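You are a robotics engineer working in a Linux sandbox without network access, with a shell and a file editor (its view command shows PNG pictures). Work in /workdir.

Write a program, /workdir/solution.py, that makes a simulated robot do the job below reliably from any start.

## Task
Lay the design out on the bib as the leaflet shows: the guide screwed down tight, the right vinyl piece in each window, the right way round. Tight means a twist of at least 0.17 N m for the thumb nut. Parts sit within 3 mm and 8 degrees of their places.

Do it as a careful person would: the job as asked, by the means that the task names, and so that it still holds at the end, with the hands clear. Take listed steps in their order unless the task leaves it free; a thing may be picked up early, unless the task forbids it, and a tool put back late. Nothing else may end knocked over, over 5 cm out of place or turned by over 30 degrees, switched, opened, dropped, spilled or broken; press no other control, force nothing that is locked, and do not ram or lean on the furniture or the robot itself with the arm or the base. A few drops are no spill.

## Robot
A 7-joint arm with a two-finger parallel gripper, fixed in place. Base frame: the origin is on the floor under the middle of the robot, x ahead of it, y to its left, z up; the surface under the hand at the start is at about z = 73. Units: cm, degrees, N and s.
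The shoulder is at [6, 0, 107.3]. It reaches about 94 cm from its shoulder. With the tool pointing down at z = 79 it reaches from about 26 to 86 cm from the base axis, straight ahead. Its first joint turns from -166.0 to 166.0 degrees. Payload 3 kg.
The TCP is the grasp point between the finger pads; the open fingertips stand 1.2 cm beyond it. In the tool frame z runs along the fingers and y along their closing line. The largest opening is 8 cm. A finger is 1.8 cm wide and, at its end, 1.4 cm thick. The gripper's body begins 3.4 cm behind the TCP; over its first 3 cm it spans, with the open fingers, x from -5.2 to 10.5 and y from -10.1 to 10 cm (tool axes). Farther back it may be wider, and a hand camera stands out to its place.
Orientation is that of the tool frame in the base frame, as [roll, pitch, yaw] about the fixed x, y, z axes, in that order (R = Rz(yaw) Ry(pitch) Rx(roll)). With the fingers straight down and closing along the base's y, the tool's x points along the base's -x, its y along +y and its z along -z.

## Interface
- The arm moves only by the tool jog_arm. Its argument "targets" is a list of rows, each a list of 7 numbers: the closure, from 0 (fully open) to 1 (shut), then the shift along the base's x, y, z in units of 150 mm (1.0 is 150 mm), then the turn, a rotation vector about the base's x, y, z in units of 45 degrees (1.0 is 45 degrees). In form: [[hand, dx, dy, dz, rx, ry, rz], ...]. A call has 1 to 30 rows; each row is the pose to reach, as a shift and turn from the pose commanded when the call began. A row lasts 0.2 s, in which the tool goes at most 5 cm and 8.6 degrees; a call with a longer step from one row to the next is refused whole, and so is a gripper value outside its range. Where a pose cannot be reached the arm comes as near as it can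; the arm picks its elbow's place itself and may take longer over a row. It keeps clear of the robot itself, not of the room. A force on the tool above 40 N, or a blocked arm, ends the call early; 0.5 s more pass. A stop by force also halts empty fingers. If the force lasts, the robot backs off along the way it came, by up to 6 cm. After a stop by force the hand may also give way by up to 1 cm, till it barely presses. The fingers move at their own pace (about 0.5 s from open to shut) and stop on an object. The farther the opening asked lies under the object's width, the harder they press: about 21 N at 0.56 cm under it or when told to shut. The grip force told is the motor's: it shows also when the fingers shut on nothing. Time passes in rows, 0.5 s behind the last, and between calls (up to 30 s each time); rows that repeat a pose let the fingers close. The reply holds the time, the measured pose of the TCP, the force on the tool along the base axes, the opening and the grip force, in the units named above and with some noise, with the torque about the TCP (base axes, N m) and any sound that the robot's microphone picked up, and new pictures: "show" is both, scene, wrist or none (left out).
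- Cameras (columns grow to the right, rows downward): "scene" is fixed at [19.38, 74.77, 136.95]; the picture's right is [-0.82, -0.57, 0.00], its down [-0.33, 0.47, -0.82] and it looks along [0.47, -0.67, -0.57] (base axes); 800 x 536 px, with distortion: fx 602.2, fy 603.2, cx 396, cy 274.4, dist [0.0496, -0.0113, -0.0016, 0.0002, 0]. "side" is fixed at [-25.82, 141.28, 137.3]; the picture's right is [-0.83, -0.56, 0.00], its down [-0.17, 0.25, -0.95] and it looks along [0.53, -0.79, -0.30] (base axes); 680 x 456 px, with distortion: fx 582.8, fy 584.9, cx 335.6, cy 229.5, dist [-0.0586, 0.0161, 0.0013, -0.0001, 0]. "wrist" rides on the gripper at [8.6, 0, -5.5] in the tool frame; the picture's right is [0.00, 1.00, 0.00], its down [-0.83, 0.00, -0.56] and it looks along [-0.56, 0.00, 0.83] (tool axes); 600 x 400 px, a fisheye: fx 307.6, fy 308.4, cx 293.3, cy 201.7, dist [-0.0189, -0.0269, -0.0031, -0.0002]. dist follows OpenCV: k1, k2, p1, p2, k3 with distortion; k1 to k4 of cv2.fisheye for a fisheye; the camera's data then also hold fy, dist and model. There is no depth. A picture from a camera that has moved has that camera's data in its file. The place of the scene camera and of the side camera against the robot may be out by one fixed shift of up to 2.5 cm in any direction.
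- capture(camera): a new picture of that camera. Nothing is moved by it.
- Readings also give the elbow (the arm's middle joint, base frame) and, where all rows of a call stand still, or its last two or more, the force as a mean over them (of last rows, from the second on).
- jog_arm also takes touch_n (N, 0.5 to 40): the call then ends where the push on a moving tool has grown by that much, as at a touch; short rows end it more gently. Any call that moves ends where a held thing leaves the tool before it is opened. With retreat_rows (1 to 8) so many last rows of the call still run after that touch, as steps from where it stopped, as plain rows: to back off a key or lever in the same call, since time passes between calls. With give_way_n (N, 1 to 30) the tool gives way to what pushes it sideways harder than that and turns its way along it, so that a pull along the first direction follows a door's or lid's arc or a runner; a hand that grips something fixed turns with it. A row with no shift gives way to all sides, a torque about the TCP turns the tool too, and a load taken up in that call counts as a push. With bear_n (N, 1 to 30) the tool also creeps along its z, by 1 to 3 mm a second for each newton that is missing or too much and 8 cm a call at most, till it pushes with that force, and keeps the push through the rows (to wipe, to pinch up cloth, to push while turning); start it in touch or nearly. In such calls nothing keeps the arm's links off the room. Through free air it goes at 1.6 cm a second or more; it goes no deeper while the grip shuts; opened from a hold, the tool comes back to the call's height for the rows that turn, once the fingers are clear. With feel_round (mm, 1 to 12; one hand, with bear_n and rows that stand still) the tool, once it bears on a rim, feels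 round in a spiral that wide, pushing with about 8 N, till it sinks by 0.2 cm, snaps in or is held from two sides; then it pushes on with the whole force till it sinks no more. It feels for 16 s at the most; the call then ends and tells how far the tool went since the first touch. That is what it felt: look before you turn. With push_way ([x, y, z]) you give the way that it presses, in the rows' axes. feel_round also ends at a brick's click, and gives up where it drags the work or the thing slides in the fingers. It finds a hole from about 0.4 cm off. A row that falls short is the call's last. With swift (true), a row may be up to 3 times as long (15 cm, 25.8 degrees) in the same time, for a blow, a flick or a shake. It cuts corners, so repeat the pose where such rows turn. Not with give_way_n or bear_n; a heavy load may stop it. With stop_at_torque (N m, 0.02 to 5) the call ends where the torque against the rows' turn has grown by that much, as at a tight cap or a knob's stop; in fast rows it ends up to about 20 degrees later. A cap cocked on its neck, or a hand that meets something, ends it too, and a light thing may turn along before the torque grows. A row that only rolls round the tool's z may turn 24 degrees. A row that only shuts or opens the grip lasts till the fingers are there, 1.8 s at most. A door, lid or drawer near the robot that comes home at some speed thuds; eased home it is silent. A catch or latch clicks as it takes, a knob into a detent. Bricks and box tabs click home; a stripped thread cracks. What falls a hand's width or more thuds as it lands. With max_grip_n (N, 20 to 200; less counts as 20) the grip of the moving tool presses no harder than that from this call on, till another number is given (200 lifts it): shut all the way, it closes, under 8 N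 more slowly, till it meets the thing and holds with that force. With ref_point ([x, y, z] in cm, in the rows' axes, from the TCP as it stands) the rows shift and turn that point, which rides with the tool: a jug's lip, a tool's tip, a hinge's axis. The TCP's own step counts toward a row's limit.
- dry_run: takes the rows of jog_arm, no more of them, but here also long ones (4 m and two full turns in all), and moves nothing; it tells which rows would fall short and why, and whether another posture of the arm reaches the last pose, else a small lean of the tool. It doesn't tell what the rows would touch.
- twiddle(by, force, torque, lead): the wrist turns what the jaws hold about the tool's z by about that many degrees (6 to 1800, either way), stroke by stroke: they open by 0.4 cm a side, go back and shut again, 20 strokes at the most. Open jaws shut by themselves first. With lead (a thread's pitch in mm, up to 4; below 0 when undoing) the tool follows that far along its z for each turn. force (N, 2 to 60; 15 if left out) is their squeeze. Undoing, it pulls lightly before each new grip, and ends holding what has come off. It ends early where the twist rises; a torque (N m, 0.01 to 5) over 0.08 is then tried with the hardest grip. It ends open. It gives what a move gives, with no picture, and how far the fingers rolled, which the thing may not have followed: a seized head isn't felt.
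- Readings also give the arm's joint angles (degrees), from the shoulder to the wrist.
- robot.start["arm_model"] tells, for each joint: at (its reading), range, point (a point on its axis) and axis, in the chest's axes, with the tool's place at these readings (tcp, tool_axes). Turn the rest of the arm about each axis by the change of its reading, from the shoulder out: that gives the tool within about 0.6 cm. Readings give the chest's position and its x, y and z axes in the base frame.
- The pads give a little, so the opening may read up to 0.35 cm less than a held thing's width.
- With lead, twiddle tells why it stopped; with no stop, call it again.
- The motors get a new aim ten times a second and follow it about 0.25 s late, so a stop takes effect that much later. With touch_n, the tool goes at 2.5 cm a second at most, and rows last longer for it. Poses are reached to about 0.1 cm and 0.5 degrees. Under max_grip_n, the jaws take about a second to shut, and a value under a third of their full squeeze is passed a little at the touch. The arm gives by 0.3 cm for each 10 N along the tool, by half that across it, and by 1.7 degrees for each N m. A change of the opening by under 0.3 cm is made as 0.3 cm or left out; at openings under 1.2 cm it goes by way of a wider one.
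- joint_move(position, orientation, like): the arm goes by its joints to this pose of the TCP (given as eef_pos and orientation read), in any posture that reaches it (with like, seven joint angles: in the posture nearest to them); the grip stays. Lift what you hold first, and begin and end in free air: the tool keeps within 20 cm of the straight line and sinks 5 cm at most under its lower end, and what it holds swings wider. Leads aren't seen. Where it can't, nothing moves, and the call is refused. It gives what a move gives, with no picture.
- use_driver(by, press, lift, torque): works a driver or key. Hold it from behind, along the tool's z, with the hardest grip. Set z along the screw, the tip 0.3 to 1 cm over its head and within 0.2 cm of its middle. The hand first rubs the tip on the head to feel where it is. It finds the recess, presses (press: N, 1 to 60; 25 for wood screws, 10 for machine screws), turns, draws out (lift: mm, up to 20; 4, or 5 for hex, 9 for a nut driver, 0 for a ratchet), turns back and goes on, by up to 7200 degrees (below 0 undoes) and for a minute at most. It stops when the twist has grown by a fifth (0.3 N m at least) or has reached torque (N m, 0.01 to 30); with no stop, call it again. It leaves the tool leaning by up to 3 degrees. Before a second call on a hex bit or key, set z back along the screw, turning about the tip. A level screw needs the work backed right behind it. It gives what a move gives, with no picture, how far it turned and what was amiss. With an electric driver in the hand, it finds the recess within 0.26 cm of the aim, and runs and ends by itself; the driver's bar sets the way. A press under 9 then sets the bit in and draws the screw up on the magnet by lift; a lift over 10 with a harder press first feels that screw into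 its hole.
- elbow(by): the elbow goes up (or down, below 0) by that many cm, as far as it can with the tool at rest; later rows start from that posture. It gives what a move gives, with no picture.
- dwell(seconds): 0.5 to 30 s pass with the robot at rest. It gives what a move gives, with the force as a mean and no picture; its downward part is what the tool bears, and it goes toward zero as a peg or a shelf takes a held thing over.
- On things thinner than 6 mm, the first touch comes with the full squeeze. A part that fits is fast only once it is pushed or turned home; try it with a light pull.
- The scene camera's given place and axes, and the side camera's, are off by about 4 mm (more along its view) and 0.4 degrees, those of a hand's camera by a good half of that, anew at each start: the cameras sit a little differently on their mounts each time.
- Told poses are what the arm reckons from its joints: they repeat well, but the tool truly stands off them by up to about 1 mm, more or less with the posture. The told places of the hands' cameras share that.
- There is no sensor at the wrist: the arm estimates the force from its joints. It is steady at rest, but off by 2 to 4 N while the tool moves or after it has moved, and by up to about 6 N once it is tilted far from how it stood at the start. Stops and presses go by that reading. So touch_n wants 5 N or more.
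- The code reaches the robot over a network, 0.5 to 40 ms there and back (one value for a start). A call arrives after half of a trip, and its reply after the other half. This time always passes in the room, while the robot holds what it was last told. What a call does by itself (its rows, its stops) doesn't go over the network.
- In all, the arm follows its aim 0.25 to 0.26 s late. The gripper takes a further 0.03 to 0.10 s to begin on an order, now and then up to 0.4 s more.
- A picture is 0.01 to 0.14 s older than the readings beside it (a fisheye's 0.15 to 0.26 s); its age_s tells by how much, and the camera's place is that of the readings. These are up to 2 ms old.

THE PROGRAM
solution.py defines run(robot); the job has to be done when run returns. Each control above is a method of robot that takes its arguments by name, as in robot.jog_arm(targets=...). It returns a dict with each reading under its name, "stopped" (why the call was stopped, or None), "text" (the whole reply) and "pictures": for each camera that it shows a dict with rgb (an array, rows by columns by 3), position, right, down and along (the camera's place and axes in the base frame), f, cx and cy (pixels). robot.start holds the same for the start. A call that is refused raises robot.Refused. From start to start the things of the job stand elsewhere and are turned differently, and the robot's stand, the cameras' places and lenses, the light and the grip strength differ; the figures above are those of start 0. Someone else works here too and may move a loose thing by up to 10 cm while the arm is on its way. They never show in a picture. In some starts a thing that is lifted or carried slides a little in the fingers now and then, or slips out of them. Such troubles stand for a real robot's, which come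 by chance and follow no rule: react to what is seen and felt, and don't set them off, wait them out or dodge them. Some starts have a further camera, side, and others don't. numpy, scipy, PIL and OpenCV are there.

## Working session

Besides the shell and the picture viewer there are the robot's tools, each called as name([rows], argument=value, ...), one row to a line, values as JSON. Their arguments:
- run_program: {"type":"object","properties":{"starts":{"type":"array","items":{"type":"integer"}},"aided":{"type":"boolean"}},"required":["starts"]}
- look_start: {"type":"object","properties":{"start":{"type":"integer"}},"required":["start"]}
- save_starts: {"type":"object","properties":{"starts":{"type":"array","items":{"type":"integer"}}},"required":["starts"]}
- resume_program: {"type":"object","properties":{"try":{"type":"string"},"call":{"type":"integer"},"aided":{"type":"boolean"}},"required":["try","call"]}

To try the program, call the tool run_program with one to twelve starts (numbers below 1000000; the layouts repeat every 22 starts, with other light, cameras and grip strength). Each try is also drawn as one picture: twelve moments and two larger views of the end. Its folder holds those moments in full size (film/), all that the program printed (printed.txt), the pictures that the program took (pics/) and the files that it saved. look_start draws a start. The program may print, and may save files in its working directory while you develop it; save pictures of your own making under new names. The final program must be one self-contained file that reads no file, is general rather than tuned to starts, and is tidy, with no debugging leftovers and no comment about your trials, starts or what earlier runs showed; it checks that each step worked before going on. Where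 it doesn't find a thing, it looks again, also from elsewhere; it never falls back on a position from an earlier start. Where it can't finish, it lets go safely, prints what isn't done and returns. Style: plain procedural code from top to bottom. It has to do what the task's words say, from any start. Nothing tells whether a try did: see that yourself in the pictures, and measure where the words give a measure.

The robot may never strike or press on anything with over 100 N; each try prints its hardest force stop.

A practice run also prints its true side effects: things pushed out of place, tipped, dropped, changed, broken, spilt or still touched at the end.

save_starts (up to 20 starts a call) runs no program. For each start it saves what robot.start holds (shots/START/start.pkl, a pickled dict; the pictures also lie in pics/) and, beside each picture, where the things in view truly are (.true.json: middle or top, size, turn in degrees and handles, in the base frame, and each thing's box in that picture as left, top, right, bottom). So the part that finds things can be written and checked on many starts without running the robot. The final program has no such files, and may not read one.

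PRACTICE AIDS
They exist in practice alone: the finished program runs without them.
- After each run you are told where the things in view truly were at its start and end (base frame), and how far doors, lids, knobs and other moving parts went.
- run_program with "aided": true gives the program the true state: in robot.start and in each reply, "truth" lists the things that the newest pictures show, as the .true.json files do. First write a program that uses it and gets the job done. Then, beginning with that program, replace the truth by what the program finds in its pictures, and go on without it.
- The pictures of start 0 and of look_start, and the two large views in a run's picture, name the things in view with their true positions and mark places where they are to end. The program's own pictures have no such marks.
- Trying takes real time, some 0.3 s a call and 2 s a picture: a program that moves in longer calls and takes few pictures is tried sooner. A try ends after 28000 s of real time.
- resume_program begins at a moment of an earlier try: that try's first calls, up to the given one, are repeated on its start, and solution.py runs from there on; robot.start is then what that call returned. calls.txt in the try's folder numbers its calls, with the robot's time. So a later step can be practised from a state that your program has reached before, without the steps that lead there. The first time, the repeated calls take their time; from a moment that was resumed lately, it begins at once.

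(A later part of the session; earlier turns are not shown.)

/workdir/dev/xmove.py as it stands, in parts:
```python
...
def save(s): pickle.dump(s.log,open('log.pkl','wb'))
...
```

```bash
cd /workdir && cat src/p5_motion.py
```

```text
# ---------------------------------------------------------------- moving the arm

def note(job, reading):
    job.reading = reading
    job.tool = pose(reading['eef_pos'], Rotation.from_euler('xyz', reading['orientation'], degrees=True).as_matrix())


def is_at(job, goal, leeway):
    """Whether the tool is within leeway (cm, and six times as many degrees) of goal."""
    return max(np.linalg.norm((goal - job.tool)[:3, 3]), np.linalg.norm(turn_between(job.tool, goal)) / 6) < leeway


def follow(job, poses, **options):
    """Runs through the poses and comes to rest; gives the reason if the robot stopped short."""
    goal = poses[-1]
    rows = [[job.closure, *(step[:3, 3] - job.aim[:3, 3]) / 15, *turn_between(job.aim, step) / 45]
            for step in poses + [goal] * 4]
    note(job, job.robot.jog_arm(targets=np.array(rows).tolist(), **options))
    stopped = job.reading['stopped']
    job.aim = goal if is_at(job, goal, 0.2) and not stopped else job.tool
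    if job.held and 'left the tool' in (stopped or ''):
        raise lost(job)
    return stopped


def lost(job):
    """Notes where the held thing was when it got away; gives the mishap."""
    name, job.held = job.held, None
    job.last_seen[name] = [(job.tool @ job.in_hand)[:3, 3] * (1, 1, 0) + (DESK + 1) * UP] + job.last_seen[name][-1:]
    return Trouble(f'the {name} is not in the fingers')


def move(job, *stops):
    """Goes through free air by way of these poses."""
    for goal in stops:
        for _ in range(3):
            if not np.allclose(job.aim, goal) and follow(job, route(job.aim, goal, 3.0 if job.held else 4.5)[:26]):
                raise Trouble(f'the arm stopped on its way ({job.reading["stopped"]})')
        if not is_at(job, goal, 3):
            raise Trouble('the arm does not get there')


def creep(job, goal, **options):
    """A short, exact move, in steps just long enough for the arm to follow each."""
    way, turn = goal[:3, 3] - job.aim[:3, 3], turn_between(job.aim, goal)
    count = int(np.clip(max(np.linalg.norm(way) / 0.14, np.linalg.norm(turn) / 4), 1, 26))
    stopped = follow(job, [pose(job.aim[:3, 3] + way * part, rotation(turn * part) @ job.aim[:3, :3])
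                           for part in np.arange(1, count + 1) / count], **options)
    job.aim = job.tool
    return stopped


def jaws(job, opening, **options):
    job.closure = 1 - opening / 8
    follow(job, [job.aim], **options)


def room(job, points):
    """How far points stay off the leaflet, and above the trays' contents, the jig and the guide's knob."""
    gaps = [points[:, 2] - DESK - 2.6]
    if job.leaflet is not None:
        gaps.append(leaflet_gap(job, points))
    for frame, middle, half, top in ((job.jig, 0, (16, 11), 4.5), (job.guide, KNOB, (2, 2), KNOB_TOP)):
        if frame is not None:
            local = carried(inverse(frame), points) - middle
            gaps.append(np.maximum((abs(local[:, :2]) - half).max(1), local[:, 2] - top))
    return np.min(gaps)


def leaflet_gap(job, points):
    local = carried(inverse(job.leaflet), points)
    return np.maximum(local[:, 2], abs(local[:, 1]) - LEAFLET_WIDTH / 2)


def load(job):
    """The hand and what it holds, as points in the tool's frame."""
    return np.concatenate([HULL, carried(job.in_hand, LOOKS[job.held].body) if job.held else FINGERTIPS])


def strain(job, tool):
    """How awkward a pose is for the arm; infinite where it is out of reach or the hand's body would touch something."""
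    beyond, wind = stretch(tool)
    if beyond > 0 or wind > WIND_PLAY or room(job, carried(tool, HULL)) < 0.5:
        return np.inf
    return (4 * max(0, 3 - leaflet_gap(job, carried(tool, HULL)).min()) + 4 * max(0, beyond + 1)
            + max(0, wind + 12 - WIND_PLAY) + wind / 100)


def drawn_back(job, tool):
    """The pose, drawn toward the robot till it is within reach and clear of the leaflet."""
    while job.leaflet is not None and leaflet_gap(job, carried(tool, load(job))).min() < 2:
        tool = shifted(tool, (-0.5, 0, 0))
    return within_reach(tool)


def travel(job, goal):
    """Goes up, across and down to goal, by the lowest and straightest way that is clear."""
    points = load(job)
    for rise, back in sorted(product(np.arange(0, 16, 0.5), (0, 4, 8, 14)), key=lambda way: way[0] + way[1] / 4):
        height = max(job.aim[2, 3], goal[2, 3]) + rise
        start, end = (within_reach(shifted(tool, UP * (height - tool[2, 3]))) for tool in (job.aim, goal))
        stops = [start, shifted(start, (-back, 0, 0)), shifted(end, (-back, 0, 0)), end]
        if all(room(job, carried(tool, points)) > 0.8
               for a, b in zip(stops, stops[1:]) for tool in [a] + route(a, b, 1.5, 6)):
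            move(job, *stops)
            if abs(job.reading['joint angles'][2]) > 20 and job.held:
                note(job, job.robot.elbow(by=5))
            return move(job, goal)
    raise Trouble('no way there is clear')


def straighten(job):
    """Once the elbow has wandered aside, brings the arm upright again, high over the desk."""
    if abs(job.reading['joint angles'][2]) > 25:
        way = outward(job.aim[:3, 3])
        travel(job, pose(SHOULDER * (1, 1, 0) + 56 * way + (DESK + 21) * UP, hand(heading(way) + WIND_MIDDLE)))
        note(job, job.robot.joint_move(position=job.reading['eef_pos'], orientation=job.reading['orientation'],
                                       like=[heading(way), 15, 0, 120, 0, 45, -WIND_MIDDLE]))
        job.aim = job.tool


# ---------------------------------------------------------------- looking

def snap(job):
    """A new picture from the hand, with the camera's pose."""
    view = make_view(job.robot.capture(camera='wrist')['pictures']['wrist'], job.tool, job.reading['grip_width'],
                     job.mount, job.white)
    return view, job.tool @ job.mount


def look_at(job, place, distance, wind=0.0, pitch=-10.0):
    """A picture of a place from that distance; wind turns the camera round it, from the robot's side."""
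    turn = hand(heading(outward(place)) + wind, pitch)
    ahead = job.mount[:3, 3] + distance * rotation((0, -26, 0)) @ UP
    straighten(job)
    travel(job, drawn_back(job, pose(place - turn @ ahead, turn)))
    return snap(job)


def survey(job):
    """Pictures of the whole desk from above, each time from other places."""
    aside, wind = ((0, 0), (12, 20), (-12, -20))[job.surveys % 3]
    job.surveys += 1
    job.views = []
    jaws(job, 8)
    for x, pitch, ys in ((42, -15, (-33, -5, 23, 50)), (62, -10, (50, 23, -5, -33))):
        for y in ys:
            straighten(job)
            travel(job, within_reach(pose((x, y + aside, DESK + 27), hand(wind, pitch))))
            job.views.append(snap(job)[0])


def over_jig(job, thing):
    return job.jig is not None and bool((abs(carried(inverse(job.jig), thing[:3, 3])[:2]) < PAD.max(0)).all())


def candidates(job, name, view, middle, radius):
    """Matches for a thing that lies on the desk, in a tray or on the jig."""
    camera, rest = view.tool @ job.mount, DESK + LOOKS[name].rest
    if name == 'jig':
        return matches(name, view, camera, rest, middle, radius)
    return [(score, thing) for on_jig, z in ((False, rest + 0.3), (True, rest + BIB_TOP + 0.15))
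            for score, thing in matches(name, view, camera, z, middle, radius)
            if over_jig(job, thing) == on_jig and all(apart(thing, done) > 1.2 for done in job.finished)]


def measure(name, guess, shots, doubt=0.4):
    """A lying thing's pose, fitted to pictures; None if they do not show it near the guess."""
    look = LOOKS[name]
    spans = [span for span in (12, 8, 5, 3) if span < 2 + 15 * doubt] + [2, 2]
    thing, share = fit(look.outline, guess, shots, (doubt, doubt, doubt, 2, 2, 8 * doubt), spans)
    return thing if share > 0.6 else None


def recognise(job, name, shot, place, radius):
    """The thing's pose, if a close picture shows it within radius of a place."""
    for _, guess in sorted(candidates(job, name, shot[0], place, radius), key=lambda match: -match[0]):
        thing = measure(name, guess, [shot], 0.7)
        if thing is not None and (name not in GLYPHS or resembles(name, thing, shot)):
            return thing
    return None


def find(job, name):
    """Finds a thing: where it was last, then where the survey shows its like, then by new surveys."""
    for attempt in range(job.attempt, job.attempt + 4):
        found = [match for view in job.views
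                 for match in candidates(job, name, view, (view.tool @ job.mount)[:3, 3] + (12, 0, 0), 22)]
        places = [thing[:3, 3] for _, thing in sorted(found, key=lambda match: -match[0])]
        places = [place for place in places if all(np.linalg.norm(place - old) > 2.5 for old in job.emptied)]
        places, visited = job.last_seen.get(name, []) + places, []
        for place in places:
            if len(visited) < 5 and all(np.linalg.norm(place - old) > 4 for old in visited):
                visited.append(place)
                jaws(job, 8)
                wind, pitch = ((0, -10), (60, -5), (-60, -5), (150, -10))[attempt % 4]
                shot = look_at(job, place, LOOKS[name].distance, wind, pitch)
                thing = recognise(job, name, shot, place, 13)
                if thing is not None:
                    job.last_seen[name] = [thing[:3, 3]]
                    return thing, shot
        if attempt > job.attempt:
            job.emptied = []
            survey(job)
    raise Trouble(f'the {name} is nowhere to be seen')


def clutter(shot, place, offsets):
    """How much detail a picture shows at these offsets from a place; bare ground gives about 0."""
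    view, camera = shot
    places = pixels(view, carried(inverse(camera), place + np.c_[offsets, np.zeros(len(offsets))]))
    grey = cv2.GaussianBlur(np.log(view.rgb + 10), (0, 0), 1.5)
    detail = np.hypot(*np.gradient(grey, axis=(0, 1))).max(2)
    return np.where(in_sight(view, places), map_coordinates(detail, places.T[::-1], order=1), 0.02).mean()
```

```bash
cd /workdir && cat src/p1_geometry.py src/p3_camera.py src/p4_finders.py
```

```text
"""Lays the vinyl design out on the bib: guide on the studs, nuts tight, eight pieces in their windows.

Things are found in the hand camera's pictures by their colours and measured by fitting their outlines.
Units are cm and degrees. A pose is a 4 x 4 matrix, in the base frame unless said otherwise.
"""
from functools import partial
from itertools import combinations, product
from types import SimpleNamespace

import cv2
import numpy as np
from scipy.ndimage import gaussian_filter1d, map_coordinates
from scipy.optimize import least_squares
from scipy.spatial.transform import Rotation

DESK = 73.0
UP = np.array([0.0, 0.0, 1.0])
DOWN = np.diag([-1.0, 1.0, -1.0])

# The arm: its shoulder, its wrist's place against the tool, and the range of its last joint.
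SHOULDER = np.array([6.0, 0.0, 107.3])
WRIST_BACK, WRIST_ASIDE, WRIST_REACH = 21.0, 8.8, 71.3
WIND_MIDDLE, WIND_PLAY = 45.0, 152.0

# The hand, as points in the tool's frame: body and camera, open fingertips, and the two parts of a shut finger.
HULL = np.array([*product((-3.3, -1.1, 1.1, 3.3), np.linspace(-10.2, 10.2, 11), (-3.6, -9.0))]
                + [(x, y, z) for x, z in ((6.0, -6.0), (8.2, -3.4), (10.6, -4.8), (10.6, -8.0)) for y in (-1.8, 1.8)]
                + [(-5.2, -2, -5), (-5.2, 2, -5)])
FINGERTIPS = np.array([(0.0, -5.4, 1.2), (0.0, 0.0, 1.2), (0.0, 5.4, 1.2)])
FINGER = [np.array([(x, y, z) for x in (-1.1, 1.1) for y, z in corners])
          for corners in (((-0.08, 1.3), (1.55, 1.3), (1.7, -0.7), (-0.08, -0.7)),
                          ((0.6, -0.4), (1.8, -0.2), (2.9, -2), (2.9, -3.7), (0.6, -3.7)))]


class Trouble(Exception):
    """A step that did not work."""


# ---------------------------------------------------------------- poses

def pose(place, turn=np.eye(3)):
    matrix = np.eye(4)
    matrix[:3, :3], matrix[:3, 3] = turn, place
    return matrix


def rotation(vector):
    return Rotation.from_rotvec(vector, degrees=True).as_matrix()


def turn_between(a, b):
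    """Rotation vector, in base axes, that takes pose a to pose b."""
    return Rotation.from_matrix(b[:3, :3] @ a[:3, :3].T).as_rotvec(degrees=True)


def flat(x, y, z, yaw=0.0):
    return pose((x, y, z), rotation(UP * yaw))


def shifted(matrix, by):
    return pose(matrix[:3, 3] + by, matrix[:3, :3])


def nudged(matrix, change):
    """The pose, shifted by the first three numbers and turned in its place by the last three."""
    return pose(matrix[:3, 3] + change[:3], rotation(change[3:]) @ matrix[:3, :3])


def carried(matrix, points):
    return np.asarray(points, float) @ matrix[:3, :3].T + matrix[:3, 3]


def inverse(matrix):
    return np.linalg.inv(matrix)


def heading(vector):
    return np.degrees(np.arctan2(vector[1], vector[0]))


def wrapped(angle):
    return (angle + 180.0) % 360.0 - 180.0


def sine(angle):
    return abs(np.sin(np.radians(angle)))


def slope(matrix):
    return np.degrees(np.arccos(min(1.0, abs(matrix[2, 2]))))


def levelled(matrix):
    return flat(*matrix[:3, 3], heading(matrix[:3, 0]))


def apart(a, b):
    return np.linalg.norm(a[:2, 3] - b[:2, 3])


def hand(yaw, pitch=0.0):
    """Fingers down, turned by yaw, then pitched about their closing line (above 0 lowers the camera)."""
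    return rotation(UP * yaw) @ rotation((0.0, -pitch, 0.0)) @ DOWN


def outward(place):
    way = (place - SHOULDER) * (1, 1, 0)
    return way / np.linalg.norm(way)


def lean_and_yaw(tool):
    """The tool's lean (a rotation vector) and its yaw, counted the way that the last joint is wound."""
    axis = np.cross(-UP, tool[:3, 2])
    lean = axis / max(np.linalg.norm(axis), 1e-9) * slope(tool)
    middle = heading(outward(tool[:3, 3])) + WIND_MIDDLE
    return lean, middle + wrapped(heading(-rotation(-lean) @ tool[:3, 0]) - middle)


def stretch(tool):
    """How far the wrist would be beyond its reach, and how far the last joint is from its middle."""
    along = tool[:3, 2]
    flange = tool[:3, 3] - WRIST_BACK * along - SHOULDER
    aside = flange - (flange @ along) * along
    wind = np.degrees(np.arctan2(np.cross(aside, tool[:3, 0]) @ along, -aside @ tool[:3, 0]))
    return np.hypot(np.linalg.norm(aside) - WRIST_ASIDE, flange @ along) - WRIST_REACH, abs(wrapped(wind - WIND_MIDDLE))


def within_reach(tool):
    """The pose, drawn toward the robot as far as is needed."""
    while stretch(tool)[0] > 0:
        tool = shifted(tool, -outward(tool[:3, 3]) * (stretch(tool)[0] + 0.05))
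    return tool


def route(start, goal, step=4.5, turn=8.0):
    """Poses from start to goal that ease in and out and keep the last joint within its range."""
    (lean0, yaw0), (lean1, yaw1) = lean_and_yaw(start), lean_and_yaw(goal)
    way = goal[:3, 3] - start[:3, 3]
    angle = np.hypot(np.linalg.norm(lean1 - lean0), yaw1 - yaw0)
    count = int(np.ceil(max(np.linalg.norm(way) / step, angle / turn, 1e-6)))
    speeds = np.r_[0.3, 0.7, np.ones(count - 2), 0.7, 0.3] if count > 2 else np.ones(count)
    return [within_reach(pose(start[:3, 3] + way * part,
                              rotation(lean0 + (lean1 - lean0) * part) @ hand(yaw0 + (yaw1 - yaw0) * part)))
            for part in np.cumsum(speeds[:-1]) / speeds.sum()] + [goal]


# ---------------------------------------------------------------- the hand camera

def pixels(view, points):
    """Where points, given in the camera's frame, lie in the picture."""
    x, y, z = np.moveaxis(points, -1, 0)
    off_axis = np.hypot(x, y) + 1e-9
    angle = np.minimum(np.arctan2(off_axis, z), 1.3)
    scale = angle * np.polyval([*view.dist[::-1], 1.0], angle ** 2) / off_axis
    return np.stack([x * scale, y * scale], -1) * view.focal + view.centre


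def make_view(picture, tool, opening, mount, white):
    """A picture with even colours, the tool's pose, and a mask of what the hand leaves in sight."""
    view = SimpleNamespace(rgb=picture['rgb'].astype(np.float32) / white, tool=tool, dist=list(picture['dist'])[:4],
                           focal=np.array([picture['f'], picture['fy']]),
                           centre=np.array([picture['cx'], picture['cy']]))
    sight = np.zeros(view.rgb.shape[:2], np.uint8)
    cv2.circle(sight, tuple(view.centre.astype(int)), int(0.99 * view.focal[0]), 1, -1)
    sight[:2] = sight[-2:] = sight[:, :2] = sight[:, -2:] = 0
    view.sight = sight
    for side in (-1, 1):
        for part in FINGER:
            hide(view, carried(inverse(mount), (part + (0, opening / 2, 0)) * (1, side, 1)))
    for y in range(-12, 12, 2):
        hide(view, carried(inverse(mount), [(x, y + w, -3.5) for x in (-9, 2.3) for w in (0, 2)]))
    return view


def hide(view, points):
    cv2.fillConvexPoly(view.sight, cv2.convexHull(np.rint(pixels(view, points)).astype(np.int32)), 0)


def in_sight(view, places):
    return map_coordinates(view.sight, [places[..., 1], places[..., 0]], order=0) > 0


def from_above(view, camera, corner, size, grain):
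    """The level patch with this corner as seen from above (rows along y, columns along x), and its mask."""
    xs, ys = np.meshgrid(*(np.arange(round(length / grain)) * grain for length in size))
    points = carried(inverse(camera), np.stack([xs, ys, 0 * xs], -1) + corner)
    places = pixels(view, points).astype(np.float32)
    return (cv2.remap(view.rgb, places, None, cv2.INTER_LINEAR),
            cv2.remap(view.sight, places, None, cv2.INTER_NEAREST))


# ---------------------------------------------------------------- fitting outlines to pictures

def find_edges(view, placed, edges, span):
    """Looks across each edge point, up to span pixels; gives the places found, their normals and weights."""
    points, ways, outs, tints = edges.transpose(1, 0, 2)
    at, ahead, beside = (pixels(view, carried(placed, points + 0.02 * step)) for step in (0, ways, outs))
    along = (ahead - at) / (np.linalg.norm(ahead - at, axis=1, keepdims=True) + 1e-9)
    across = along[:, ::-1] * (1, -1)
    across *= np.where(((beside - at) * across).sum(1, keepdims=True) < 0, -1, 1)
    steps = np.arange(-span - 4, span + 4.1, 0.5)
    grid = at[:, None] + steps[:, None] * across[:, None]
    strip = sum(cv2.remap(view.rgb, (grid + k * along[:, None]).astype(np.float32), None, cv2.INTER_LINEAR,
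                          borderMode=cv2.BORDER_REPLICATE) for k in (-1.2, 0, 1.2))
    strip = strip / (strip.mean((1, 2), keepdims=True) + 30)
    rise, bend = gaussian_filter1d(strip, 2.0, 1, order=1), gaussian_filter1d(strip.mean(2), 2.4, 1, order=2)
    border = np.maximum(-6 * (rise * tints[:, None]).sum(2), 2.5 * abs(rise.mean(2)))
    response = np.where(outs.any(1)[:, None], border, 12 * bend)[:, 7:-7]
    steps, before, peaks, after = steps[8:-8], response[:, :-2], response[:, 1:-1], response[:, 2:]
    peaks = peaks * (peaks >= np.maximum(before, after))
    best = np.argmax(peaks * (1 - 0.4 * (steps / span) ** 2), 1)
    before, peak, after = (part[np.arange(len(edges)), best] for part in (before, peaks, after))
    between = np.clip((before - after) / (before - 2 * peak + after - 1e-9), -1, 1)
    found = at + across * (steps[best] + 0.25 * between)[:, None]
    seen = in_sight(view, at - 2 * across) & in_sight(view, at + 2 * across) & in_sight(view, found)
    return found, across, seen * np.clip((peak - 0.02) / 0.1, 0, 1), seen


def fit(outline, guess, shots, spread, spans):
    """Refines a thing's pose on shots (view, camera pose); spread is the doubt in the guess along and about x, y, z.

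    Gives the pose and the share of the outline in sight that lies on an edge.
    """
    change, spread = np.zeros(6), np.array(spread, float)
    for span in spans:
        found = []
        for view, camera in shots:
            placed = inverse(camera) @ nudged(guess, change)
            edges = outline(inverse(placed)[:3, 3])
            found.append((view, inverse(camera), edges[:, 0], *find_edges(view, placed, edges, span)))
        weights, seen = (np.concatenate([part[k] for part in found]) for k in (5, 6))

        def misses(trial):
            thing = nudged(guess, trial)
            return np.concatenate([((pixels(view, carried(back @ thing, points)) - places) * across).sum(1)
                                   for view, back, points, places, across, _, _ in found])
        miss = misses(change)
        slopes = np.stack([(misses(change + 1e-3 * unit) - miss) / 1e-3 for unit in np.eye(6)], 1)
        step = np.zeros(6)
        for scale in max(0.5, span / 5) * np.array([3, 2, 1, 1, 1]):
            trust = weights / (1 + ((miss + slopes @ step) / scale) ** 2) / scale ** 2
            normal = slopes.T * trust @ slopes + np.diag(spread ** -2)
            step = -np.linalg.solve(normal, slopes.T * trust @ miss + change / spread ** 2)
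        change = change + step
    hits = np.minimum(2 * weights, 1) * (abs(miss + slopes @ step) < 1.0)
    return nudged(guess, change), hits.sum() / max(seen.sum(), 0.15 * len(seen))


# ---------------------------------------------------------------- finding things in a picture

def painted(polygons, half, grain):
    """A square mask round the origin with the polygons filled."""
    mask = np.zeros((2 * round(half / grain) + 1,) * 2, np.uint8)
    for polygon in polygons:
        cv2.fillPoly(mask, [np.rint((polygon / grain + len(mask) // 2) * 16).astype(np.int32)], 1, shift=4)
    return mask > 0


def contrast(inside, outside):
    """Weights that give a picture's mean over one mask less its mean over the other."""
    return inside / inside.sum() - outside / outside.sum()


def blueness(rgb, middle, width):
    return np.tanh((rgb @ BLUE / (rgb.sum(2) + 10) - middle) / width) / 2


def likeness(rgb, hue, saturation):
    hsv = cv2.cvtColor(rgb, cv2.COLOR_RGB2HSV)
    return np.exp(-(wrapped(hsv[..., 0] - hue) / 14) ** 2) * np.clip(2 * hsv[..., 1] / saturation - 0.5, 0, 1)


def guide_look(grain=0.3):
    windows = painted([box(x, y, 1.45, 1.85) for x, y in WINDOWS.values()], 15.5, grain)
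    plate, ground = (painted([box(0, 0.1, 11.55 + more, 7.65 + more)], 15.5, grain) for more in (0, 1))
    body = np.array([*product(np.linspace(-11.7, 11.7, 9), np.linspace(-7.7, 7.9, 6), [-GUIDE_THICKNESS])])
    board = plate & ~windows
    return SimpleNamespace(outline=guide_outline, top=0.0, grain=grain, turn=4,
                           rest=GUIDE_THICKNESS, distance=22, grip=KNOB, width=2.5, body=body,
                           layers=lambda rgb: [blueness(rgb, -0.06, 0.05)],
                           pattern=[(contrast(windows, board) + contrast(ground & ~plate, board)) / 2])


def jig_look(grain=0.3):
    pad, bib, tapes, base = (painted(shapes, 20, grain) for shapes in ([PAD], [BIB], TAPES, [box(0, 0, 15.6, 10.6)]))
    return SimpleNamespace(outline=jig_outline, top=PAD_TOP, grain=grain, turn=4, rest=0.0, distance=24,
                           layers=lambda rgb: [blueness(rgb, 0.01, 0.04)],
                           pattern=[0.7 * contrast(pad & ~bib, bib & ~tapes) + 0.3 * contrast(tapes, base & ~pad)])


def nut_look(grain=0.12):
    hole, top, side, ground = (painted([arc(0, 0, radius, radius)], 2.8, grain) for radius in (0.4, 1.1, 1.7, 2.6))
    return SimpleNamespace(outline=nut_outline, top=NUT_HEIGHT, grain=grain, turn=360,
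                           rest=0.0, distance=18, grip=0.4 * UP, width=2 * NUT_RADIUS,
                           body=np.array([*product((-1.2, 1.2), (-1.2, 1.2), (0, NUT_HEIGHT))]),
                           layers=lambda rgb: [likeness(rgb, NUT_HUE, 1.2)],
                           pattern=[contrast(top & ~hole, ground & ~side)])


def piece_look(name, grain=0.12):
    size = 2 * round(3 / grain) + 1
    glyph = cv2.resize(glyph_mask(name, 0.01).astype(np.float32), (size, size), interpolation=cv2.INTER_AREA)
    film, foot, far_end = (painted([area], 3, grain)
                           for area in (box(0, -0.4, 1.9, 1.9), box(0, 1.54, 0.85, 0.22), box(0, -2.0, 1.5, 0.4)))
    return SimpleNamespace(outline=partial(piece_outline, name), top=GLYPH_TOP, grain=grain, turn=10,
                           rest=0.0, distance=18, grip=np.array([0, TAB[:, 1].mean(), 0.85]), width=0.0,
                           body=np.array([*product((-1.55, 1.55), (-1.95, 1.95), [0]), *product(*TAB.T)]),
                           layers=lambda rgb: [likeness(rgb, *GLYPHS[name][:2]), likeness(rgb, TAB_HUE, 0.6)],
                           pattern=[0.75 * contrast(glyph, film * (1 - glyph)), 0.25 * contrast(foot, far_end)])


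# Per thing: its outline; the pattern that a picture's layers show at height top, tried every turn degrees; the height
# of its frame at rest; the distance to look from; and, if it is carried, its grip's place and width and its body.
LOOKS = {'guide': guide_look(), 'jig': jig_look(), 'nut': nut_look(), **{name: piece_look(name) for name in GLYPHS}}


def matches(name, view, camera, z, middle, radius):
    """Places round middle, at height z, where a picture looks like the thing, as (score, pose), the best first."""
    look = LOOKS[name]
    size = len(look.pattern[0])
    half = round(radius / look.grain) * look.grain
    corner = np.r_[middle[:2] - half, z]
    border = size // 2 * look.grain
    rgb, sight = from_above(view, camera, corner + (-border, -border, look.top), (2 * (half + border),) * 2, look.grain)
    layers = [(layer * sight).astype(np.float32) for layer in look.layers(rgb)]
    scores = []
    for yaw in range(0, 360, look.turn):
        turn = cv2.getRotationMatrix2D((size // 2, size // 2), -yaw, 1)
        turned = [cv2.warpAffine(part.astype(np.float32), turn, (size, size)) for part in look.pattern]
        scores.append(sum(cv2.matchTemplate(layer, part, cv2.TM_CCORR) for layer, part in zip(layers, turned)))
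    yaws, best = np.argmax(scores, 0) * look.turn, np.max(scores, 0)
    found = []
    while best.max() > 0.3 and len(found) < 3:
        row, column = np.unravel_index(best.argmax(), best.shape)
        found.append((best.max(), flat(*corner + np.array([column, row, 0]) * look.grain, yaws[row, column])))
        cv2.circle(best, (int(column), int(row)), size // 2, 0, -1)
    return found


def resembles(name, thing, shot, grain=0.05):
    """Whether the picture has this piece's glyph and tab, each in its colour, where the pose puts them."""
    view, camera = shot[0], inverse(thing) @ shot[1]
    glyph, corner = glyph_mask(name, grain), np.array([-3, -3, GLYPH_TOP])
    rgb, sight = from_above(view, camera, corner, (len(glyph) * grain,) * 2, grain)
    film, foot = (painted([area], 3, grain) & (sight > 0)
                  for area in (box(0, -0.3, 1.45, 1.5), box(0, 1.52, 0.7, 0.15)))
    rows, columns = np.nonzero(film)
    film[rows, columns] = ~behind(TAB, camera[:3, 3], np.c_[columns, rows, 0 * rows] * grain + corner, 0.06)
    if film.sum() < 1000 or not foot.any() or likeness(rgb, TAB_HUE, 0.6)[foot].mean() < 0.4:
        return False
    colour = likeness(rgb, *GLYPHS[name][:2])[film]
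    return colour.std() > 0.1 and glyph[film].any() and np.corrcoef(colour, glyph[film])[0, 1] > 0.74


def find_leaflet(shots, grain=0.3):
    """The leaflet's pose, from the leaning plane on which the pictures' print agrees best."""
    def mean(image):
        return cv2.blur(image, (11, 11))
    ys = [camera[1, 3] for _, camera in shots]
    corner, size = np.array([2, min(ys) - 15, 0]), (16, max(ys) - min(ys) + 30)
    trials = []
    for x in np.arange(68, 100, 0.2):
        plane, details, sights = pose((x, 0, DESK), LEAFLET_TURN), [], []
        for view, camera in shots:
            rgb, sight = from_above(view, inverse(plane) @ camera, corner, size, grain)
            sights.append(cv2.erode(sight, np.ones((7, 3))))
            details.append(gaussian_filter1d(cv2.blur(np.log(rgb.mean(2) + 10), (3, 1)), 1.2, 0, order=1) * sights[-1])
        agree = [mean(a * b) > 0.35 * (mean(a * a) + mean(b * b)) + 0.0003 for a, b in combinations(details, 2)]
        busy = (np.abs(details) > 0.02).sum((0, 2)) / (np.sum(sights, (0, 2)) + 20)
        trials.append((np.any(agree, 0).sum() * grain ** 2, x, busy))
    area, x, busy = max(trials, key=lambda trial: trial[0])
    y = corner[1] + grain * np.argmax(np.convolve(busy, np.ones(round((LEAFLET_WIDTH + 1) / grain)), 'same'))
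    return pose((x, y, DESK), LEAFLET_TURN) if area > 45 else None
```

```bash
cd /workdir && cat src/p2_things.py; ls runs/043_start2201/pics | head -150 | grep png | tr '\n' ' '; sed -n 130,260p runs/043_start2201/calls.txt | tr '\n' ';'
```

```text
# ---------------------------------------------------------------- outlines

# Tints: weights of red, green and blue by which an edge is told.
GREY = np.ones(3) / 3
BLUE = np.array([-1.0, 0.0, 1.0])


def hue_tint(hue):
    """Weights of red, green and blue that tell a patch of this hue from a lighter grey."""
    return np.cos(np.radians(hue - np.array([0, 120, 240]))) - GREY


def box(x, y, half_x, half_y):
    return (x, y) + np.array([(-half_x, -half_y), (half_x, -half_y), (half_x, half_y), (-half_x, half_y)])


def arc(x, y, half_x, half_y, start=0, end=360, count=25):
    angles = np.radians(np.linspace(start, end, count))
    return np.c_[x + half_x * np.cos(angles), y + half_y * np.sin(angles)]


def edge_row(start, end, out, tint, gap):
    """Edge points from start to end: place, direction, the way out of the tinted side (0 for a dark line), tint."""
    start, end = np.array(start, float), np.array(end, float)
    length = np.linalg.norm(end - start)
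    count = max(1, round(length / gap))
    return np.array([(start + (end - start) * (k + 0.7) / (count + 0.4), (end - start) / length, out, tint)
                     for k in range(count)])


def edge_loop(corners, z, tint, gap, is_line=False):
    """Edge points round a level polygon whose corners run anticlockwise."""
    corners = np.c_[corners, np.full(len(corners), z)]
    return np.concatenate([edge_row(a, b, np.cross(b - a, UP) / np.linalg.norm(b - a) * (not is_line), tint, gap)
                           for a, b in zip(corners, np.roll(corners, -1, 0))])


def silhouette(block, eye, tint, gap):
    """Edge points along the outline of a block (two opposite corners) as seen from eye."""
    axes, rows = np.eye(3), []
    for along, a, b in ((0, 1, 2), (1, 2, 0), (2, 0, 1)):
        for end_a, end_b in ((0, 0), (0, 1), (1, 0), (1, 1)):
            corner = block[0, along] * axes[along] + block[end_a, a] * axes[a] + block[end_b, b] * axes[b]
            faces = (2 * end_a - 1) * axes[a], (2 * end_b - 1) * axes[b]
            length = block[1, along] - block[0, along]
            if length > 0.3 and (faces[0] @ (eye - corner) > 0) != (faces[1] @ (eye - corner) > 0):
                rows.append(edge_row(corner, corner + length * axes[along], sum(faces), tint, gap))
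    return np.concatenate(rows)


def behind(block, eye, points, margin):
    """Which points a block, grown by margin, hides from eye."""
    times = (block[:, None] + np.array([-margin, margin])[:, None, None] - eye) / (points - eye + 1e-9)
    return times.min(0).max(1) < np.minimum(times.max(0).min(1), 1)


# ---------------------------------------------------------------- the things, each in its own frame

# The guide's frame lies on its top face, with the knob toward +y. WINDOWS is the leaflet's design, in its order.
WINDOWS = {'L': (-7.2, 1.9), 'U': (-3.6, 1.9), 'C': (0.0, 1.9), 'K': (3.6, 1.9), 'Y': (7.2, 1.9),
           'flower': (-3.6, -3.1), 'heart': (0.0, -4.3), 'diamond': (3.6, -3.1)}
HOLES = [(-10.2, -5.8), (10.2, -5.8)]
KNOB, KNOB_TOP, GUIDE_THICKNESS = np.array([0.0, 6.8, 0.0]), 2.72, 0.4
GUIDE_LINES = [box(x, y, 1.63, 2.03) for x, y in WINDOWS.values()] + [box(0, 0.1, 11.35, 7.45)]
GUIDE_EDGES = np.concatenate([edge_loop(line, 0, GREY, 0.6, is_line=True) for line in GUIDE_LINES])


def guide_outline(eye):
    return GUIDE_EDGES


# A piece's frame lies under the middle of its film, with the upright tab toward +y.
GLYPH_TOP = 0.12
FILM = np.array([(-1.51, -1.91, 0.04), (1.51, 1.91, 0.1)])
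TAB_FOOT = np.array([(-0.89, 1.29, 0.11), (0.89, 1.79, 0.13)])
TAB = np.array([(-0.88, 1.67, 0.12), (0.88, 1.79, 2.0)])
TAB_HUE = 205
# Per piece: hue, saturation, and strokes as (pen radius, points); a pen radius of 0 fills a polygon.
GLYPHS = {
    'L': (0, 0.7, [(0.28, [(-0.6, 0.87), (-0.6, -1.29), (0.77, -1.29)])]),
    'U': (25, 0.8, [(0.29, [(-0.8, 0.88), *arc(0, -0.48, 0.8, 0.81, 180, 360), (0.8, 0.88)])]),
    'C': (44, 0.7, [(0.29, arc(0.11, -0.2, 0.95, 1.08, 50, 310))]),
    'K': (135, 0.55, [(0.29, [(-0.69, 0.88), (-0.69, -1.28)]), (0.29, [(0.69, 0.88), (-0.69, -0.5)]),
                      (0.29, [(-0.21, 0.0), (0.78, -1.28)])]),
    'Y': (225, 0.6, [(0.29, [(-0.78, 0.88), (0, -0.3), (0.78, 0.88)]), (0.29, [(0, -0.3), (0, -1.28)])]),
    'flower': (271, 0.5, [(0.48, [petal, (0, -0.2)]) for petal in arc(0, -0.2, 0.84, 0.84, 45, 333, 5)]),
    'heart': (336, 0.45, [(0, [(0, -1.32), *arc(0.58, 0.09, 0.6, 0.6, -47, 164),
                               *arc(-0.58, 0.09, 0.6, 0.6, 16, 227)])]),
    'diamond': (180, 0.6, [(0, [(0, 1.22), (-1.08, -0.2), (0, -1.62), (1.08, -0.2)])]),
}


def glyph_mask(name, grain):
    """The glyph on a square 6 cm wide (rows along y, columns along x)."""
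    mask = np.zeros((round(6 / grain) + 1,) * 2, np.uint8)
    for radius, points in GLYPHS[name][2]:
        points = np.rint((np.array(points) + 3) / grain).astype(np.int32)
        if radius:
            cv2.polylines(mask, [points], False, 1, round(2 * radius / grain))
        else:
            cv2.fillPoly(mask, [points], 1)
    return mask


def glyph_edges(name, grain=0.005):
    mask, edges = glyph_mask(name, grain), []
    for contour in cv2.findContours(mask, cv2.RETR_LIST, cv2.CHAIN_APPROX_NONE)[0]:
        line = np.c_[contour[:, 0] * grain - 3, np.full(len(contour), GLYPH_TOP)]
        for back, point, ahead in zip(*(np.roll(line, k, 0)[::24] for k in (20, 0, -20))):
            way = (ahead - back) / (np.linalg.norm(ahead - back) + 1e-9)
            if len(line) > 100 and np.linalg.norm(np.cross(point - back, way)) < 0.025:
                edges.append((point, way, np.cross(UP, way), hue_tint(GLYPHS[name][0])))
    return np.array(edges)


GLYPH_EDGES = {name: glyph_edges(name) for name in GLYPHS}


def beside_tab(edges, eye):
    return edges[~behind(TAB, eye, edges[:, 0], 0.06)]


def tab_outline(eye):
    foot, tab = silhouette(TAB_FOOT, eye, hue_tint(TAB_HUE), 0.15), silhouette(TAB, eye, hue_tint(TAB_HUE), 0.2)
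    return np.concatenate([beside_tab(foot, eye), tab[tab[:, 0, 2] > 0.7]])


def piece_outline(name, eye):
    film = silhouette(FILM, eye, 1.5 * GREY, 0.3)
    return np.concatenate([beside_tab(GLYPH_EDGES[name], eye), tab_outline(eye), beside_tab(film, eye)])


# A nut's frame lies in the middle of its underside. Set on its stud, it stands NUT_TRAVEL over the guide.
NUT_RADIUS, NUT_HUB, NUT_HEIGHT, NUT_HOLE, NUT_HUE = 1.21, 0.37, 1.36, 0.36, 42
NUT_TRAVEL, NUT_OPENING = 0.63, 3.6


def nut_outline(eye):
    near, far = (arc(0, 0, NUT_RADIUS, NUT_RADIUS, way - 80, way + 80, 17) for way in (heading(eye), heading(-eye)))
    rims = [edge_loop(rim, z, tint, 9)[:-1]
            for rim, z, tint in ((near, NUT_HUB, -BLUE), (near, NUT_HEIGHT, GREY), (far, NUT_HEIGHT, -BLUE))]
    return np.concatenate(rims + [edge_loop(arc(0, 0, NUT_HOLE, NUT_HOLE, 0, 340, 18), NUT_HEIGHT, -GREY, 1)])


# The jig's frame lies in the middle of its underside, with the bib's point toward -y. SEAT is the guide's place on it.
PAD_TOP, BIB_TOP, STUD_TOP = 2.2, 2.34, 4.1
SEAT = pose((0.0, 1.3, BIB_TOP + GUIDE_THICKNESS))
PAD = box(0, 0, 15.07, 10.14)
HALF_BIB = np.array([(1.95, -8.58), (3.6, -7.2), (5.05, -5.8), (7.5, -3.1), (10.0, 0.05), (12.25, 3.35), (13.75, 5.75),
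                     (12.9, 8.8), (11.0, 8.8), (8.0, 8.12), (5.0, 7.58), (1.5, 7.18)])
BIB = np.concatenate([HALF_BIB, HALF_BIB[::-1] * (-1, 1)])
CORNER_TAPE = np.array([(13.64, 5.87), (14.66, 8.69), (13.53, 9.1), (12.51, 6.28)])
TAPES = [box(0, -8.8, 1.7, 0.6), CORNER_TAPE, CORNER_TAPE[::-1] * (-1, 1)]
BIB_EDGES = edge_loop(BIB, BIB_TOP - 0.05, GREY - BLUE, 0.8)
JIG_EDGES = np.concatenate([edge_loop(PAD, PAD_TOP, BLUE, 1.0),
                            *(edge_loop(tape, BIB_TOP, BLUE, 0.4) for tape in TAPES),
                            BIB_EDGES[(BIB_EDGES[:, 0, 1] > -8.3) & (abs(BIB_EDGES[:, 0, 0]) < 12.7)]])


def jig_outline(eye):
    return JIG_EDGES


# The leaflet's frame lies on its foot line, with x up its leaning face and z out of it.
LEAFLET_WIDTH, LEAFLET_TURN = 42.0, rotation((0, -62.5, 0))
000_scene.png 000_side.png 000_wrist.png 005_wrist.png 013_wrist.png 015_wrist.png 023_wrist.png 026_wrist.png 028_wrist.png 031_wrist.png 033_wrist.png 039_wrist.png 043_wrist.png 047_wrist.png 051_wrist.png 054_wrist.png 058_wrist.png 062_wrist.png 066_wrist.png 074_wrist.png 081_wrist.png 085_wrist.png 090_wrist.png 094_wrist.png 098_wrist.png 1002_wrist.png 1004_wrist.png 1006_wrist.png 1012_wrist.png 1016_wrist.png 1020_wrist.png 1022_wrist.png 1024_wrist.png 1026_wrist.png 1028_wrist.png 1030_wrist.png 1032_wrist.png 1035_wrist.png 104_wrist.png 108_wrist.png 111_wrist.png 113_wrist.png 123_wrist.png 128_wrist.png 130_wrist.png 135_wrist.png 139_wrist.png 142_wrist.png 148_wrist.png 155_wrist.png 157_wrist.png 162_wrist.png 166_wrist.png 170_wrist.png 176_wrist.png 180_wrist.png 182_wrist.png 187_wrist.png 196_wrist.png 199_wrist.png 236_wrist.png 243_wrist.png 247_wrist.png 249_wrist.png 253_wrist.png 260_wrist.png 262_wrist.png 268_wrist.png 270_wrist.png 272_wrist.png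 275_wrist.png 277_wrist.png 284_wrist.png 288_wrist.png 290_wrist.png 130 248.7 s jog_arm;131 248.7 s capture;132 251.0 s jog_arm;133 255.3 s jog_arm;134 256.9 s jog_arm;135 256.9 s capture;136 258.5 s jog_arm;137 260.0 s jog_arm;138 260.1 s capture;139 262.1 s jog_arm;140 265.6 s jog_arm;141 267.1 s jog_arm;142 268.9 s jog_arm;143 270.4 s jog_arm;144 270.4 s capture;145 272.2 s jog_arm;146 276.0 s jog_arm;147 276.0 s capture;148 279.4 s jog_arm;149 279.4 s capture;150 281.0 s jog_arm;151 283.1 s jog_arm;152 285.4 s jog_arm;153 287.0 s jog_arm;154 287.0 s capture;155 288.6 s jog_arm;156 291.5 s jog_arm;157 293.3 s jog_arm;158 298.0 s jog_arm;159 300.0 s jog_arm;160 301.5 s jog_arm;161 305.9 s jog_arm;162 305.9 s capture;163 310.3 s jog_arm;164 310.3 s capture;165 312.1 s jog_arm;166 313.7 s jog_arm;167 315.2 s jog_arm;168 319.9 s jog_arm;169 382.3 s twiddle;170 386.5 s jog_arm;171 392.2 s jog_arm;172 396.0 s jog_arm;173 457.9 s twiddle;174 462.1 s jog_arm;175 467.8 s jog_arm;176 471.6 s jog_arm;177 484.9 s twiddle;178 489.1 s jog_arm;179 494.8 s jog_arm;180 498.8 s jog_arm;181 500.7 s jog_arm;182 503.5 s jog_arm;183 505.2 s jog_arm;184 508.6 s jog_arm;185 510.3 s jog_arm;186 513.0 s jog_arm;187 514.6 s jog_arm;188 517.9 s jog_arm;189 519.7 s jog_arm;190 522.4 s jog_arm;191 524.2 s jog_arm;192 527.5 s jog_arm;193 531.7 s jog_arm;194 533.4 s jog_arm;195 535.0 s jog_arm;196 539.1 s jog_arm;197 539.1 s capture;198 541.5 s jog_arm;199 545.9 s jog_arm;200 547.3 s joint_move;201 549.0 s jog_arm;202 551.4 s jog_arm;203 551.4 s capture;204 553.0 s jog_arm;205 554.6 s jog_arm;206 557.3 s jog_arm;207 557.3 s capture;208 561.7 s jog_arm;209 561.7 s capture;210 563.9 s jog_arm;211 566.4 s jog_arm;212 569.8 s jog_arm;213 569.8 s capture;214 572.4 s jog_arm;215 574.1 s jog_arm;216 575.7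 s joint_move;217 577.4 s jog_arm;218 581.0 s jog_arm;219 581.0 s capture;220 584.2 s jog_arm;221 584.2 s capture;222 587.8 s jog_arm;223 589.5 s jog_arm;224 591.4 s joint_move;225 593.2 s jog_arm;226 596.7 s jog_arm;227 596.8 s capture;228 599.3 s jog_arm;229 599.4 s capture;230 602.1 s jog_arm;231 602.2 s capture;232 605.3 s jog_arm;233 605.4 s capture;234 608.5 s jog_arm;235 608.5 s capture;236 610.3 s jog_arm;237 612.0 s jog_arm;238 613.8 s jog_arm;239 615.3 s joint_move;240 619.6 s jog_arm;241 622.0 s jog_arm;242 622.0 s capture;243 623.6 s jog_arm;244 626.2 s jog_arm;245 631.7 s jog_arm;246 631.8 s capture;247 634.9 s jog_arm;248 634.9 s capture;249 638.1 s jog_arm;250 638.1 s capture;251 641.1 s jog_arm;252 641.1 s capture;253 643.9 s jog_arm;254 643.9 s capture;255 646.9 s jog_arm;256 646.9 s capture;257 650.1 s jog_arm;258 650.1 s capture;259 653.3 s jog_arm;260 653.3 s capture;
```

```bash
cd /workdir && ls runs/043_start2201/pics | grep png | sort -n | tr '\n' ' ' | cut -c1-1500; echo; cat runs/043_start2201/pics/236_wrist.json; echo; sed -n 100,130p runs/043_start2201/calls.txt | tr '\n' ';'; ls dev; cat dev/debug.py; cat dev/drops.py; cat build.sh
```

```text
000_scene.png 000_side.png 000_wrist.png 005_wrist.png 013_wrist.png 015_wrist.png 023_wrist.png 026_wrist.png 028_wrist.png 031_wrist.png 033_wrist.png 039_wrist.png 043_wrist.png 047_wrist.png 051_wrist.png 054_wrist.png 058_wrist.png 062_wrist.png 066_wrist.png 074_wrist.png 081_wrist.png 085_wrist.png 090_wrist.png 094_wrist.png 098_wrist.png 104_wrist.png 108_wrist.png 111_wrist.png 113_wrist.png 123_wrist.png 128_wrist.png 130_wrist.png 135_wrist.png 139_wrist.png 142_wrist.png 148_wrist.png 155_wrist.png 157_wrist.png 162_wrist.png 166_wrist.png 170_wrist.png 176_wrist.png 180_wrist.png 182_wrist.png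 187_wrist.png 196_wrist.png 199_wrist.png 236_wrist.png 243_wrist.png 247_wrist.png 249_wrist.png 253_wrist.png 260_wrist.png 262_wrist.png 268_wrist.png 270_wrist.png 272_wrist.png 275_wrist.png 277_wrist.png 284_wrist.png 288_wrist.png 290_wrist.png 293_wrist.png 295_wrist.png 297_wrist.png 299_wrist.png 301_wrist.png 303_wrist.png 308_wrist.png 316_wrist.png 322_wrist.png 324_wrist.png 330_wrist.png 333_wrist.png 335_wrist.png 337_wrist.png 339_wrist.png 346_wrist.png 348_wrist.png 352_wrist.png 356_wrist.png 360_wrist.png 362_wrist.png 364_wrist.png 366_wrist.png 368_wrist.png 370_wrist.png 372_wrist.png 374_wrist.png 379_wrist.png 384_wrist.png 386_wrist.png 388_wrist.png 390_wrist.png 396_wrist.png 398_wrist.png 401_wrist.png 407_wrist.png 411_wrist.png 415_wrist.png 417_wrist.png 419_wrist.png 421_wrist.png 428_wrist.png 430_wrist.png 432_wrist.png 438_wrist.png 442

{"position": [71.23, 18.13, 89.73], "right": [-0.2892, -0.9573, -0.0003], "down": [-0.8263, 0.2495, 0.505], "along": [-0.4833, 0.1463, -0.8631], "f": 307.6, "cx": 293.3, "cy": 201.7, "fy": 308.4, "dist": [-0.0189, -0.0269, -0.0031, -0.0002], "model": "fisheye", "age_s": 0.235}
100 197.8 s jog_arm;101 197.8 s capture;102 202.2 s jog_arm;103 202.2 s capture;104 204.1 s jog_arm;105 205.7 s jog_arm;106 208.2 s jog_arm;107 208.2 s capture;108 210.7 s jog_arm;109 213.5 s jog_arm;110 215.0 s jog_arm;111 215.1 s capture;112 216.7 s jog_arm;113 218.2 s jog_arm;114 218.2 s capture;115 220.2 s jog_arm;116 224.4 s jog_arm;117 226.1 s jog_arm;118 227.7 s jog_arm;119 227.7 s capture;120 229.0 s jog_arm;121 230.5 s jog_arm;122 232.4 s jog_arm;123 236.8 s jog_arm;124 238.3 s jog_arm;125 238.4 s capture;126 242.7 s jog_arm;127 242.8 s capture;128 244.6 s jog_arm;129 246.2 s jog_arm;130 248.7 s jog_arm;a.png
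b.png
ba1.py
before_tidy.py
c.png
cal0.py
data.py
debug.py
digest.py
downs.py
drops.py
f1.py
feas.py
feas2.py
geo.py
glyphs.pkl
jigmove.py
jigortho.npy
leaf.py
leaf2.py
m0.png
m1.png
m2.png
m3.png
mont.py
mounts.pkl
mounts16.pkl
o1.py
o2.py
o3.py
o4.py
pics.py
poses.pkl
pt.pkl
seg.py
show.py
slides.py
t1.py
t10.py
t11.py
t12.py
t13.py
t14.py
t15.py
t16.py
t17.py
t18.py
t19.py
t2.py
t20.py
t21.py
t22.py
t23.py
t24.py
t25.py
t26.py
t27.py
t28.py
t29.py
t3.py
t30.py
t31.py
t32.py
t4.py
t41.pkl
t41.py
t41b.py
t41c.py
t41d.py
t5.py
t6.py
t7.py
t8.py
t9.py
tab.py
tw.py
vis.py
x1.py
x10.py
x2.py
x3.py
x4.py
x5.py
x6.py
x7.py
x8.py
x9.py
xlib.py
xmove.py


# ================================================================ development only
import pickle as _pickle, traceback as _traceback, sys as _sys
_LOG = []
_run, _snap, _fit, _persist, _follow, _plan, _twiddle, _lies, _creep, _res = run, snap, fit, persist, follow, plan_grasp, twiddle, lies_in_window, creep, resembles
_JOB = [None]
_STD = ('clock', 'eef_pos', 'orientation', 'ft_force', 'mean force', 'moment', 'grip_width', 'finger_force', 'joint', 'elbow', 'chest')
np.set_printoptions(suppress=True, linewidth=200, precision=2)
_trace = open('trace.txt', 'w')
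def _say(*a):
    _trace.write(' '.join(str(x) for x in a) + '\n'); _trace.flush()
def _six(T): return np.r_[T[:3, 3], Rotation.from_matrix(T[:3, :3]).as_euler('xyz', degrees=True)]
def _stack(): return '>'.join(f.name for f in _traceback.extract_stack()[:-2] if f.name in globals() and f.name not in ('run', 'persist', 'snap', 'fit'))
class _Spy:
    def __init__(s, r): s.r = r; s.start = r.start; s.Refused = r.Refused; s.n = 0
    def __getattr__(s, k):
        def call(**a):
            s.n += 1
            if k in ('elbow', 'joint_move'): _say('  POSTURE', k, _JOB[0].reading['joint angles'])
            s.last = getattr(s.r, k)(**a)
            if k == 'twiddle': _say('  TW', [s.last[x] for x in ('fingers rolled', 'stopped', 'eef_pos', 'joint angles', 'grip_width')])
            return s.last
        return call
def snap(job):
    shot = _snap(job); r = job.robot.last
    _LOG.append(dict(tag=_stack(), pic=r['pictures']['wrist'], read={k: v for k, v in job.reading.items() if k not in ('pictures', 'arm_model')},
                     truth=r.get('truth'), mount=job.mount, white=job.white, held=job.held, in_hand=job.in_hand))
    _say('#%d call %d' % (len(_LOG) - 1, job.robot.n), _stack(), _six(job.tool), 'w', job.reading['grip_width'], 'q3', job.reading['joint angles'][2])
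    return shot
def fit(outline, guess, shots, spread, spans):
    T, q = _fit(outline, guess, shots, spread, spans)
    _say('     fit', getattr(outline, '__name__', 'piece')[:5], _sys._getframe(1).f_code.co_name, len(shots), 'q %.2f' % q, _six(T), 'd', T[:3, 3] - guess[:3, 3], turn_between(guess, T))
    return T, q
def persist(job, step, *a):
    _JOB[0] = job
    _say('==', step.__name__, a, 'call', job.robot.n, 'clock', job.reading['clock'])
    return _persist(job, step, *a)
def follow(job, poses, **o):
    r = _follow(job, poses, **o)
    if poses:
        e = job.tool[:3, 3] - poses[-1][:3, 3]
        if r or np.linalg.norm(e) > .15: _say('  !! call', job.robot.n, _stack(), r and r[:60], e, job.reading.get('mean force'), 'w', job.reading['grip_width'], np.round(stretch(poses[-1]), 1))
    t = [l for l in job.reading['text'].split('\n') if not l.startswith(_STD + ('stopped',))]
    if t: _say('  TEXT', t)
    return r
def plan_grasp(job, name, *a):
    r = _plan(job, name, *a); _say('  PLAN', name, r); return r
def twiddle(job, *a):
    r = _twiddle(job, *a); _say('  TW after', a[1:], r, job.reading['joint angles']); return r
_pull = pull_up
def _nuts(job):
    t = job.robot.capture(camera='scene').get('truth') or []
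    return [(x['name'][:5], x['centre'][:2], x['yaw']) for x in t if 'pressing' in x['name'] or ('nut' in x['name'] and x['centre'][2] > 76)]
def pull_up(job, *a):
    _say('  PULL before', _nuts(job)); _pull(job, *a); _say('  PULL after ', _nuts(job))
_jaws = jaws
def jaws(job, opening, **o):
    _jaws(job, opening, **o)
    if o: _say('  JAWS', opening, o, job.reading['finger_force'], job.reading['grip_width'], job.reading.get('mean force'))
def lies_in_window(job, name, shots):
    r = _lies(job, name, shots); _say('  LIES', name, r); return r
def resembles(name, *a):
    r = _res(name, *a); _say('  RESEMBLES', name, r); return r
def creep(job, goal, **o):
    r = _creep(job, goal, **o)
    if _sys._getframe(1).f_code.co_name == 'put' or o: _say('  creep', 'DOWN' if o else '', 'STOP' if r else '', job.tool[:3, 3] - goal[:3, 3], turn_between(goal, job.tool), job.reading.get('mean force'))
    return r
_print = print
def print(*a):
    _print(*a); _say('PRINT', *a)
def run(robot):
    try:
        _run(_Spy(robot))
    finally:
        _say('END clock', _JOB[0].reading['clock'], 'mount', _six(_JOB[0].mount))
        _pickle.dump(_LOG, open('log.pkl', 'wb'))


# ================================================================ development only: staged drops
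_put, _check = put, check_hold
_TODO = {'guide': 'source', 'nut': 'target', 'L': 'source', 'C': 'target', 'heart': 'target', 'diamond': 'mid'}
def put(job, target, height):
    name = job.held
    where = _TODO.pop(name, None)
    if where is None:
        return _put(job, target, height)
    rng = np.random.default_rng(int(job.reading['clock'] * 100))
    if where == 'source':
        move(job, shifted(job.aim, UP * rng.uniform(0, 1.5)))
    elif where == 'mid':
        goal = shifted(holding(job, target), UP * (height + 1.5))
        travel(job, shifted(goal, (job.aim[:3, 3] - goal[:3, 3]) * (0.5, 0.5, 0) + UP * 2))
    else:
        travel(job, shifted(holding(job, target), (*rng.uniform(-0.3, 0.3, 2), height + rng.uniform(0, 1.5))))
    _say('  STAGED DROP', name, where, _six(job.tool @ job.in_hand))
    held, job.held = job.held, None
    jaws(job, LOOKS[name].width + 1.0)
    job.held = held
    t = job.robot.capture(camera='scene').get('truth') or []
    _say('  AFTER', [(x['name'][:9], x['centre'], x['yaw']) for x in t if np.linalg.norm(np.array(x['centre'][:2]) - job.tool[:2, 3]) < 10])
    raise lost(job)
#!/bin/sh
cd /workdir
if [ "$1" = final ]; then cat src/p[1-6]_*.py > solution.py; else cat src/p[1-6]_*.py dev/debug.py > solution.py; fi
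python -c "import solution"
```

```bash
cd /workdir && python - <<'E'
from PIL import Image, ImageDraw
ks=[243,247,249,253,260,262,268,270,272]
W=Image.new('RGB',(1800,1200))
for i,k in enumerate(ks):
    im=Image.open(f'runs/043_start2201/pics/{k:03d}_wrist.png').convert('RGB')
    ImageDraw.Draw(im).text((5,5),str(k),fill=(255,0,0))
    W.paste(im,(i%3*600,i//3*400))
W.save('dev/a.png')
E
```

```text
(no output)
```

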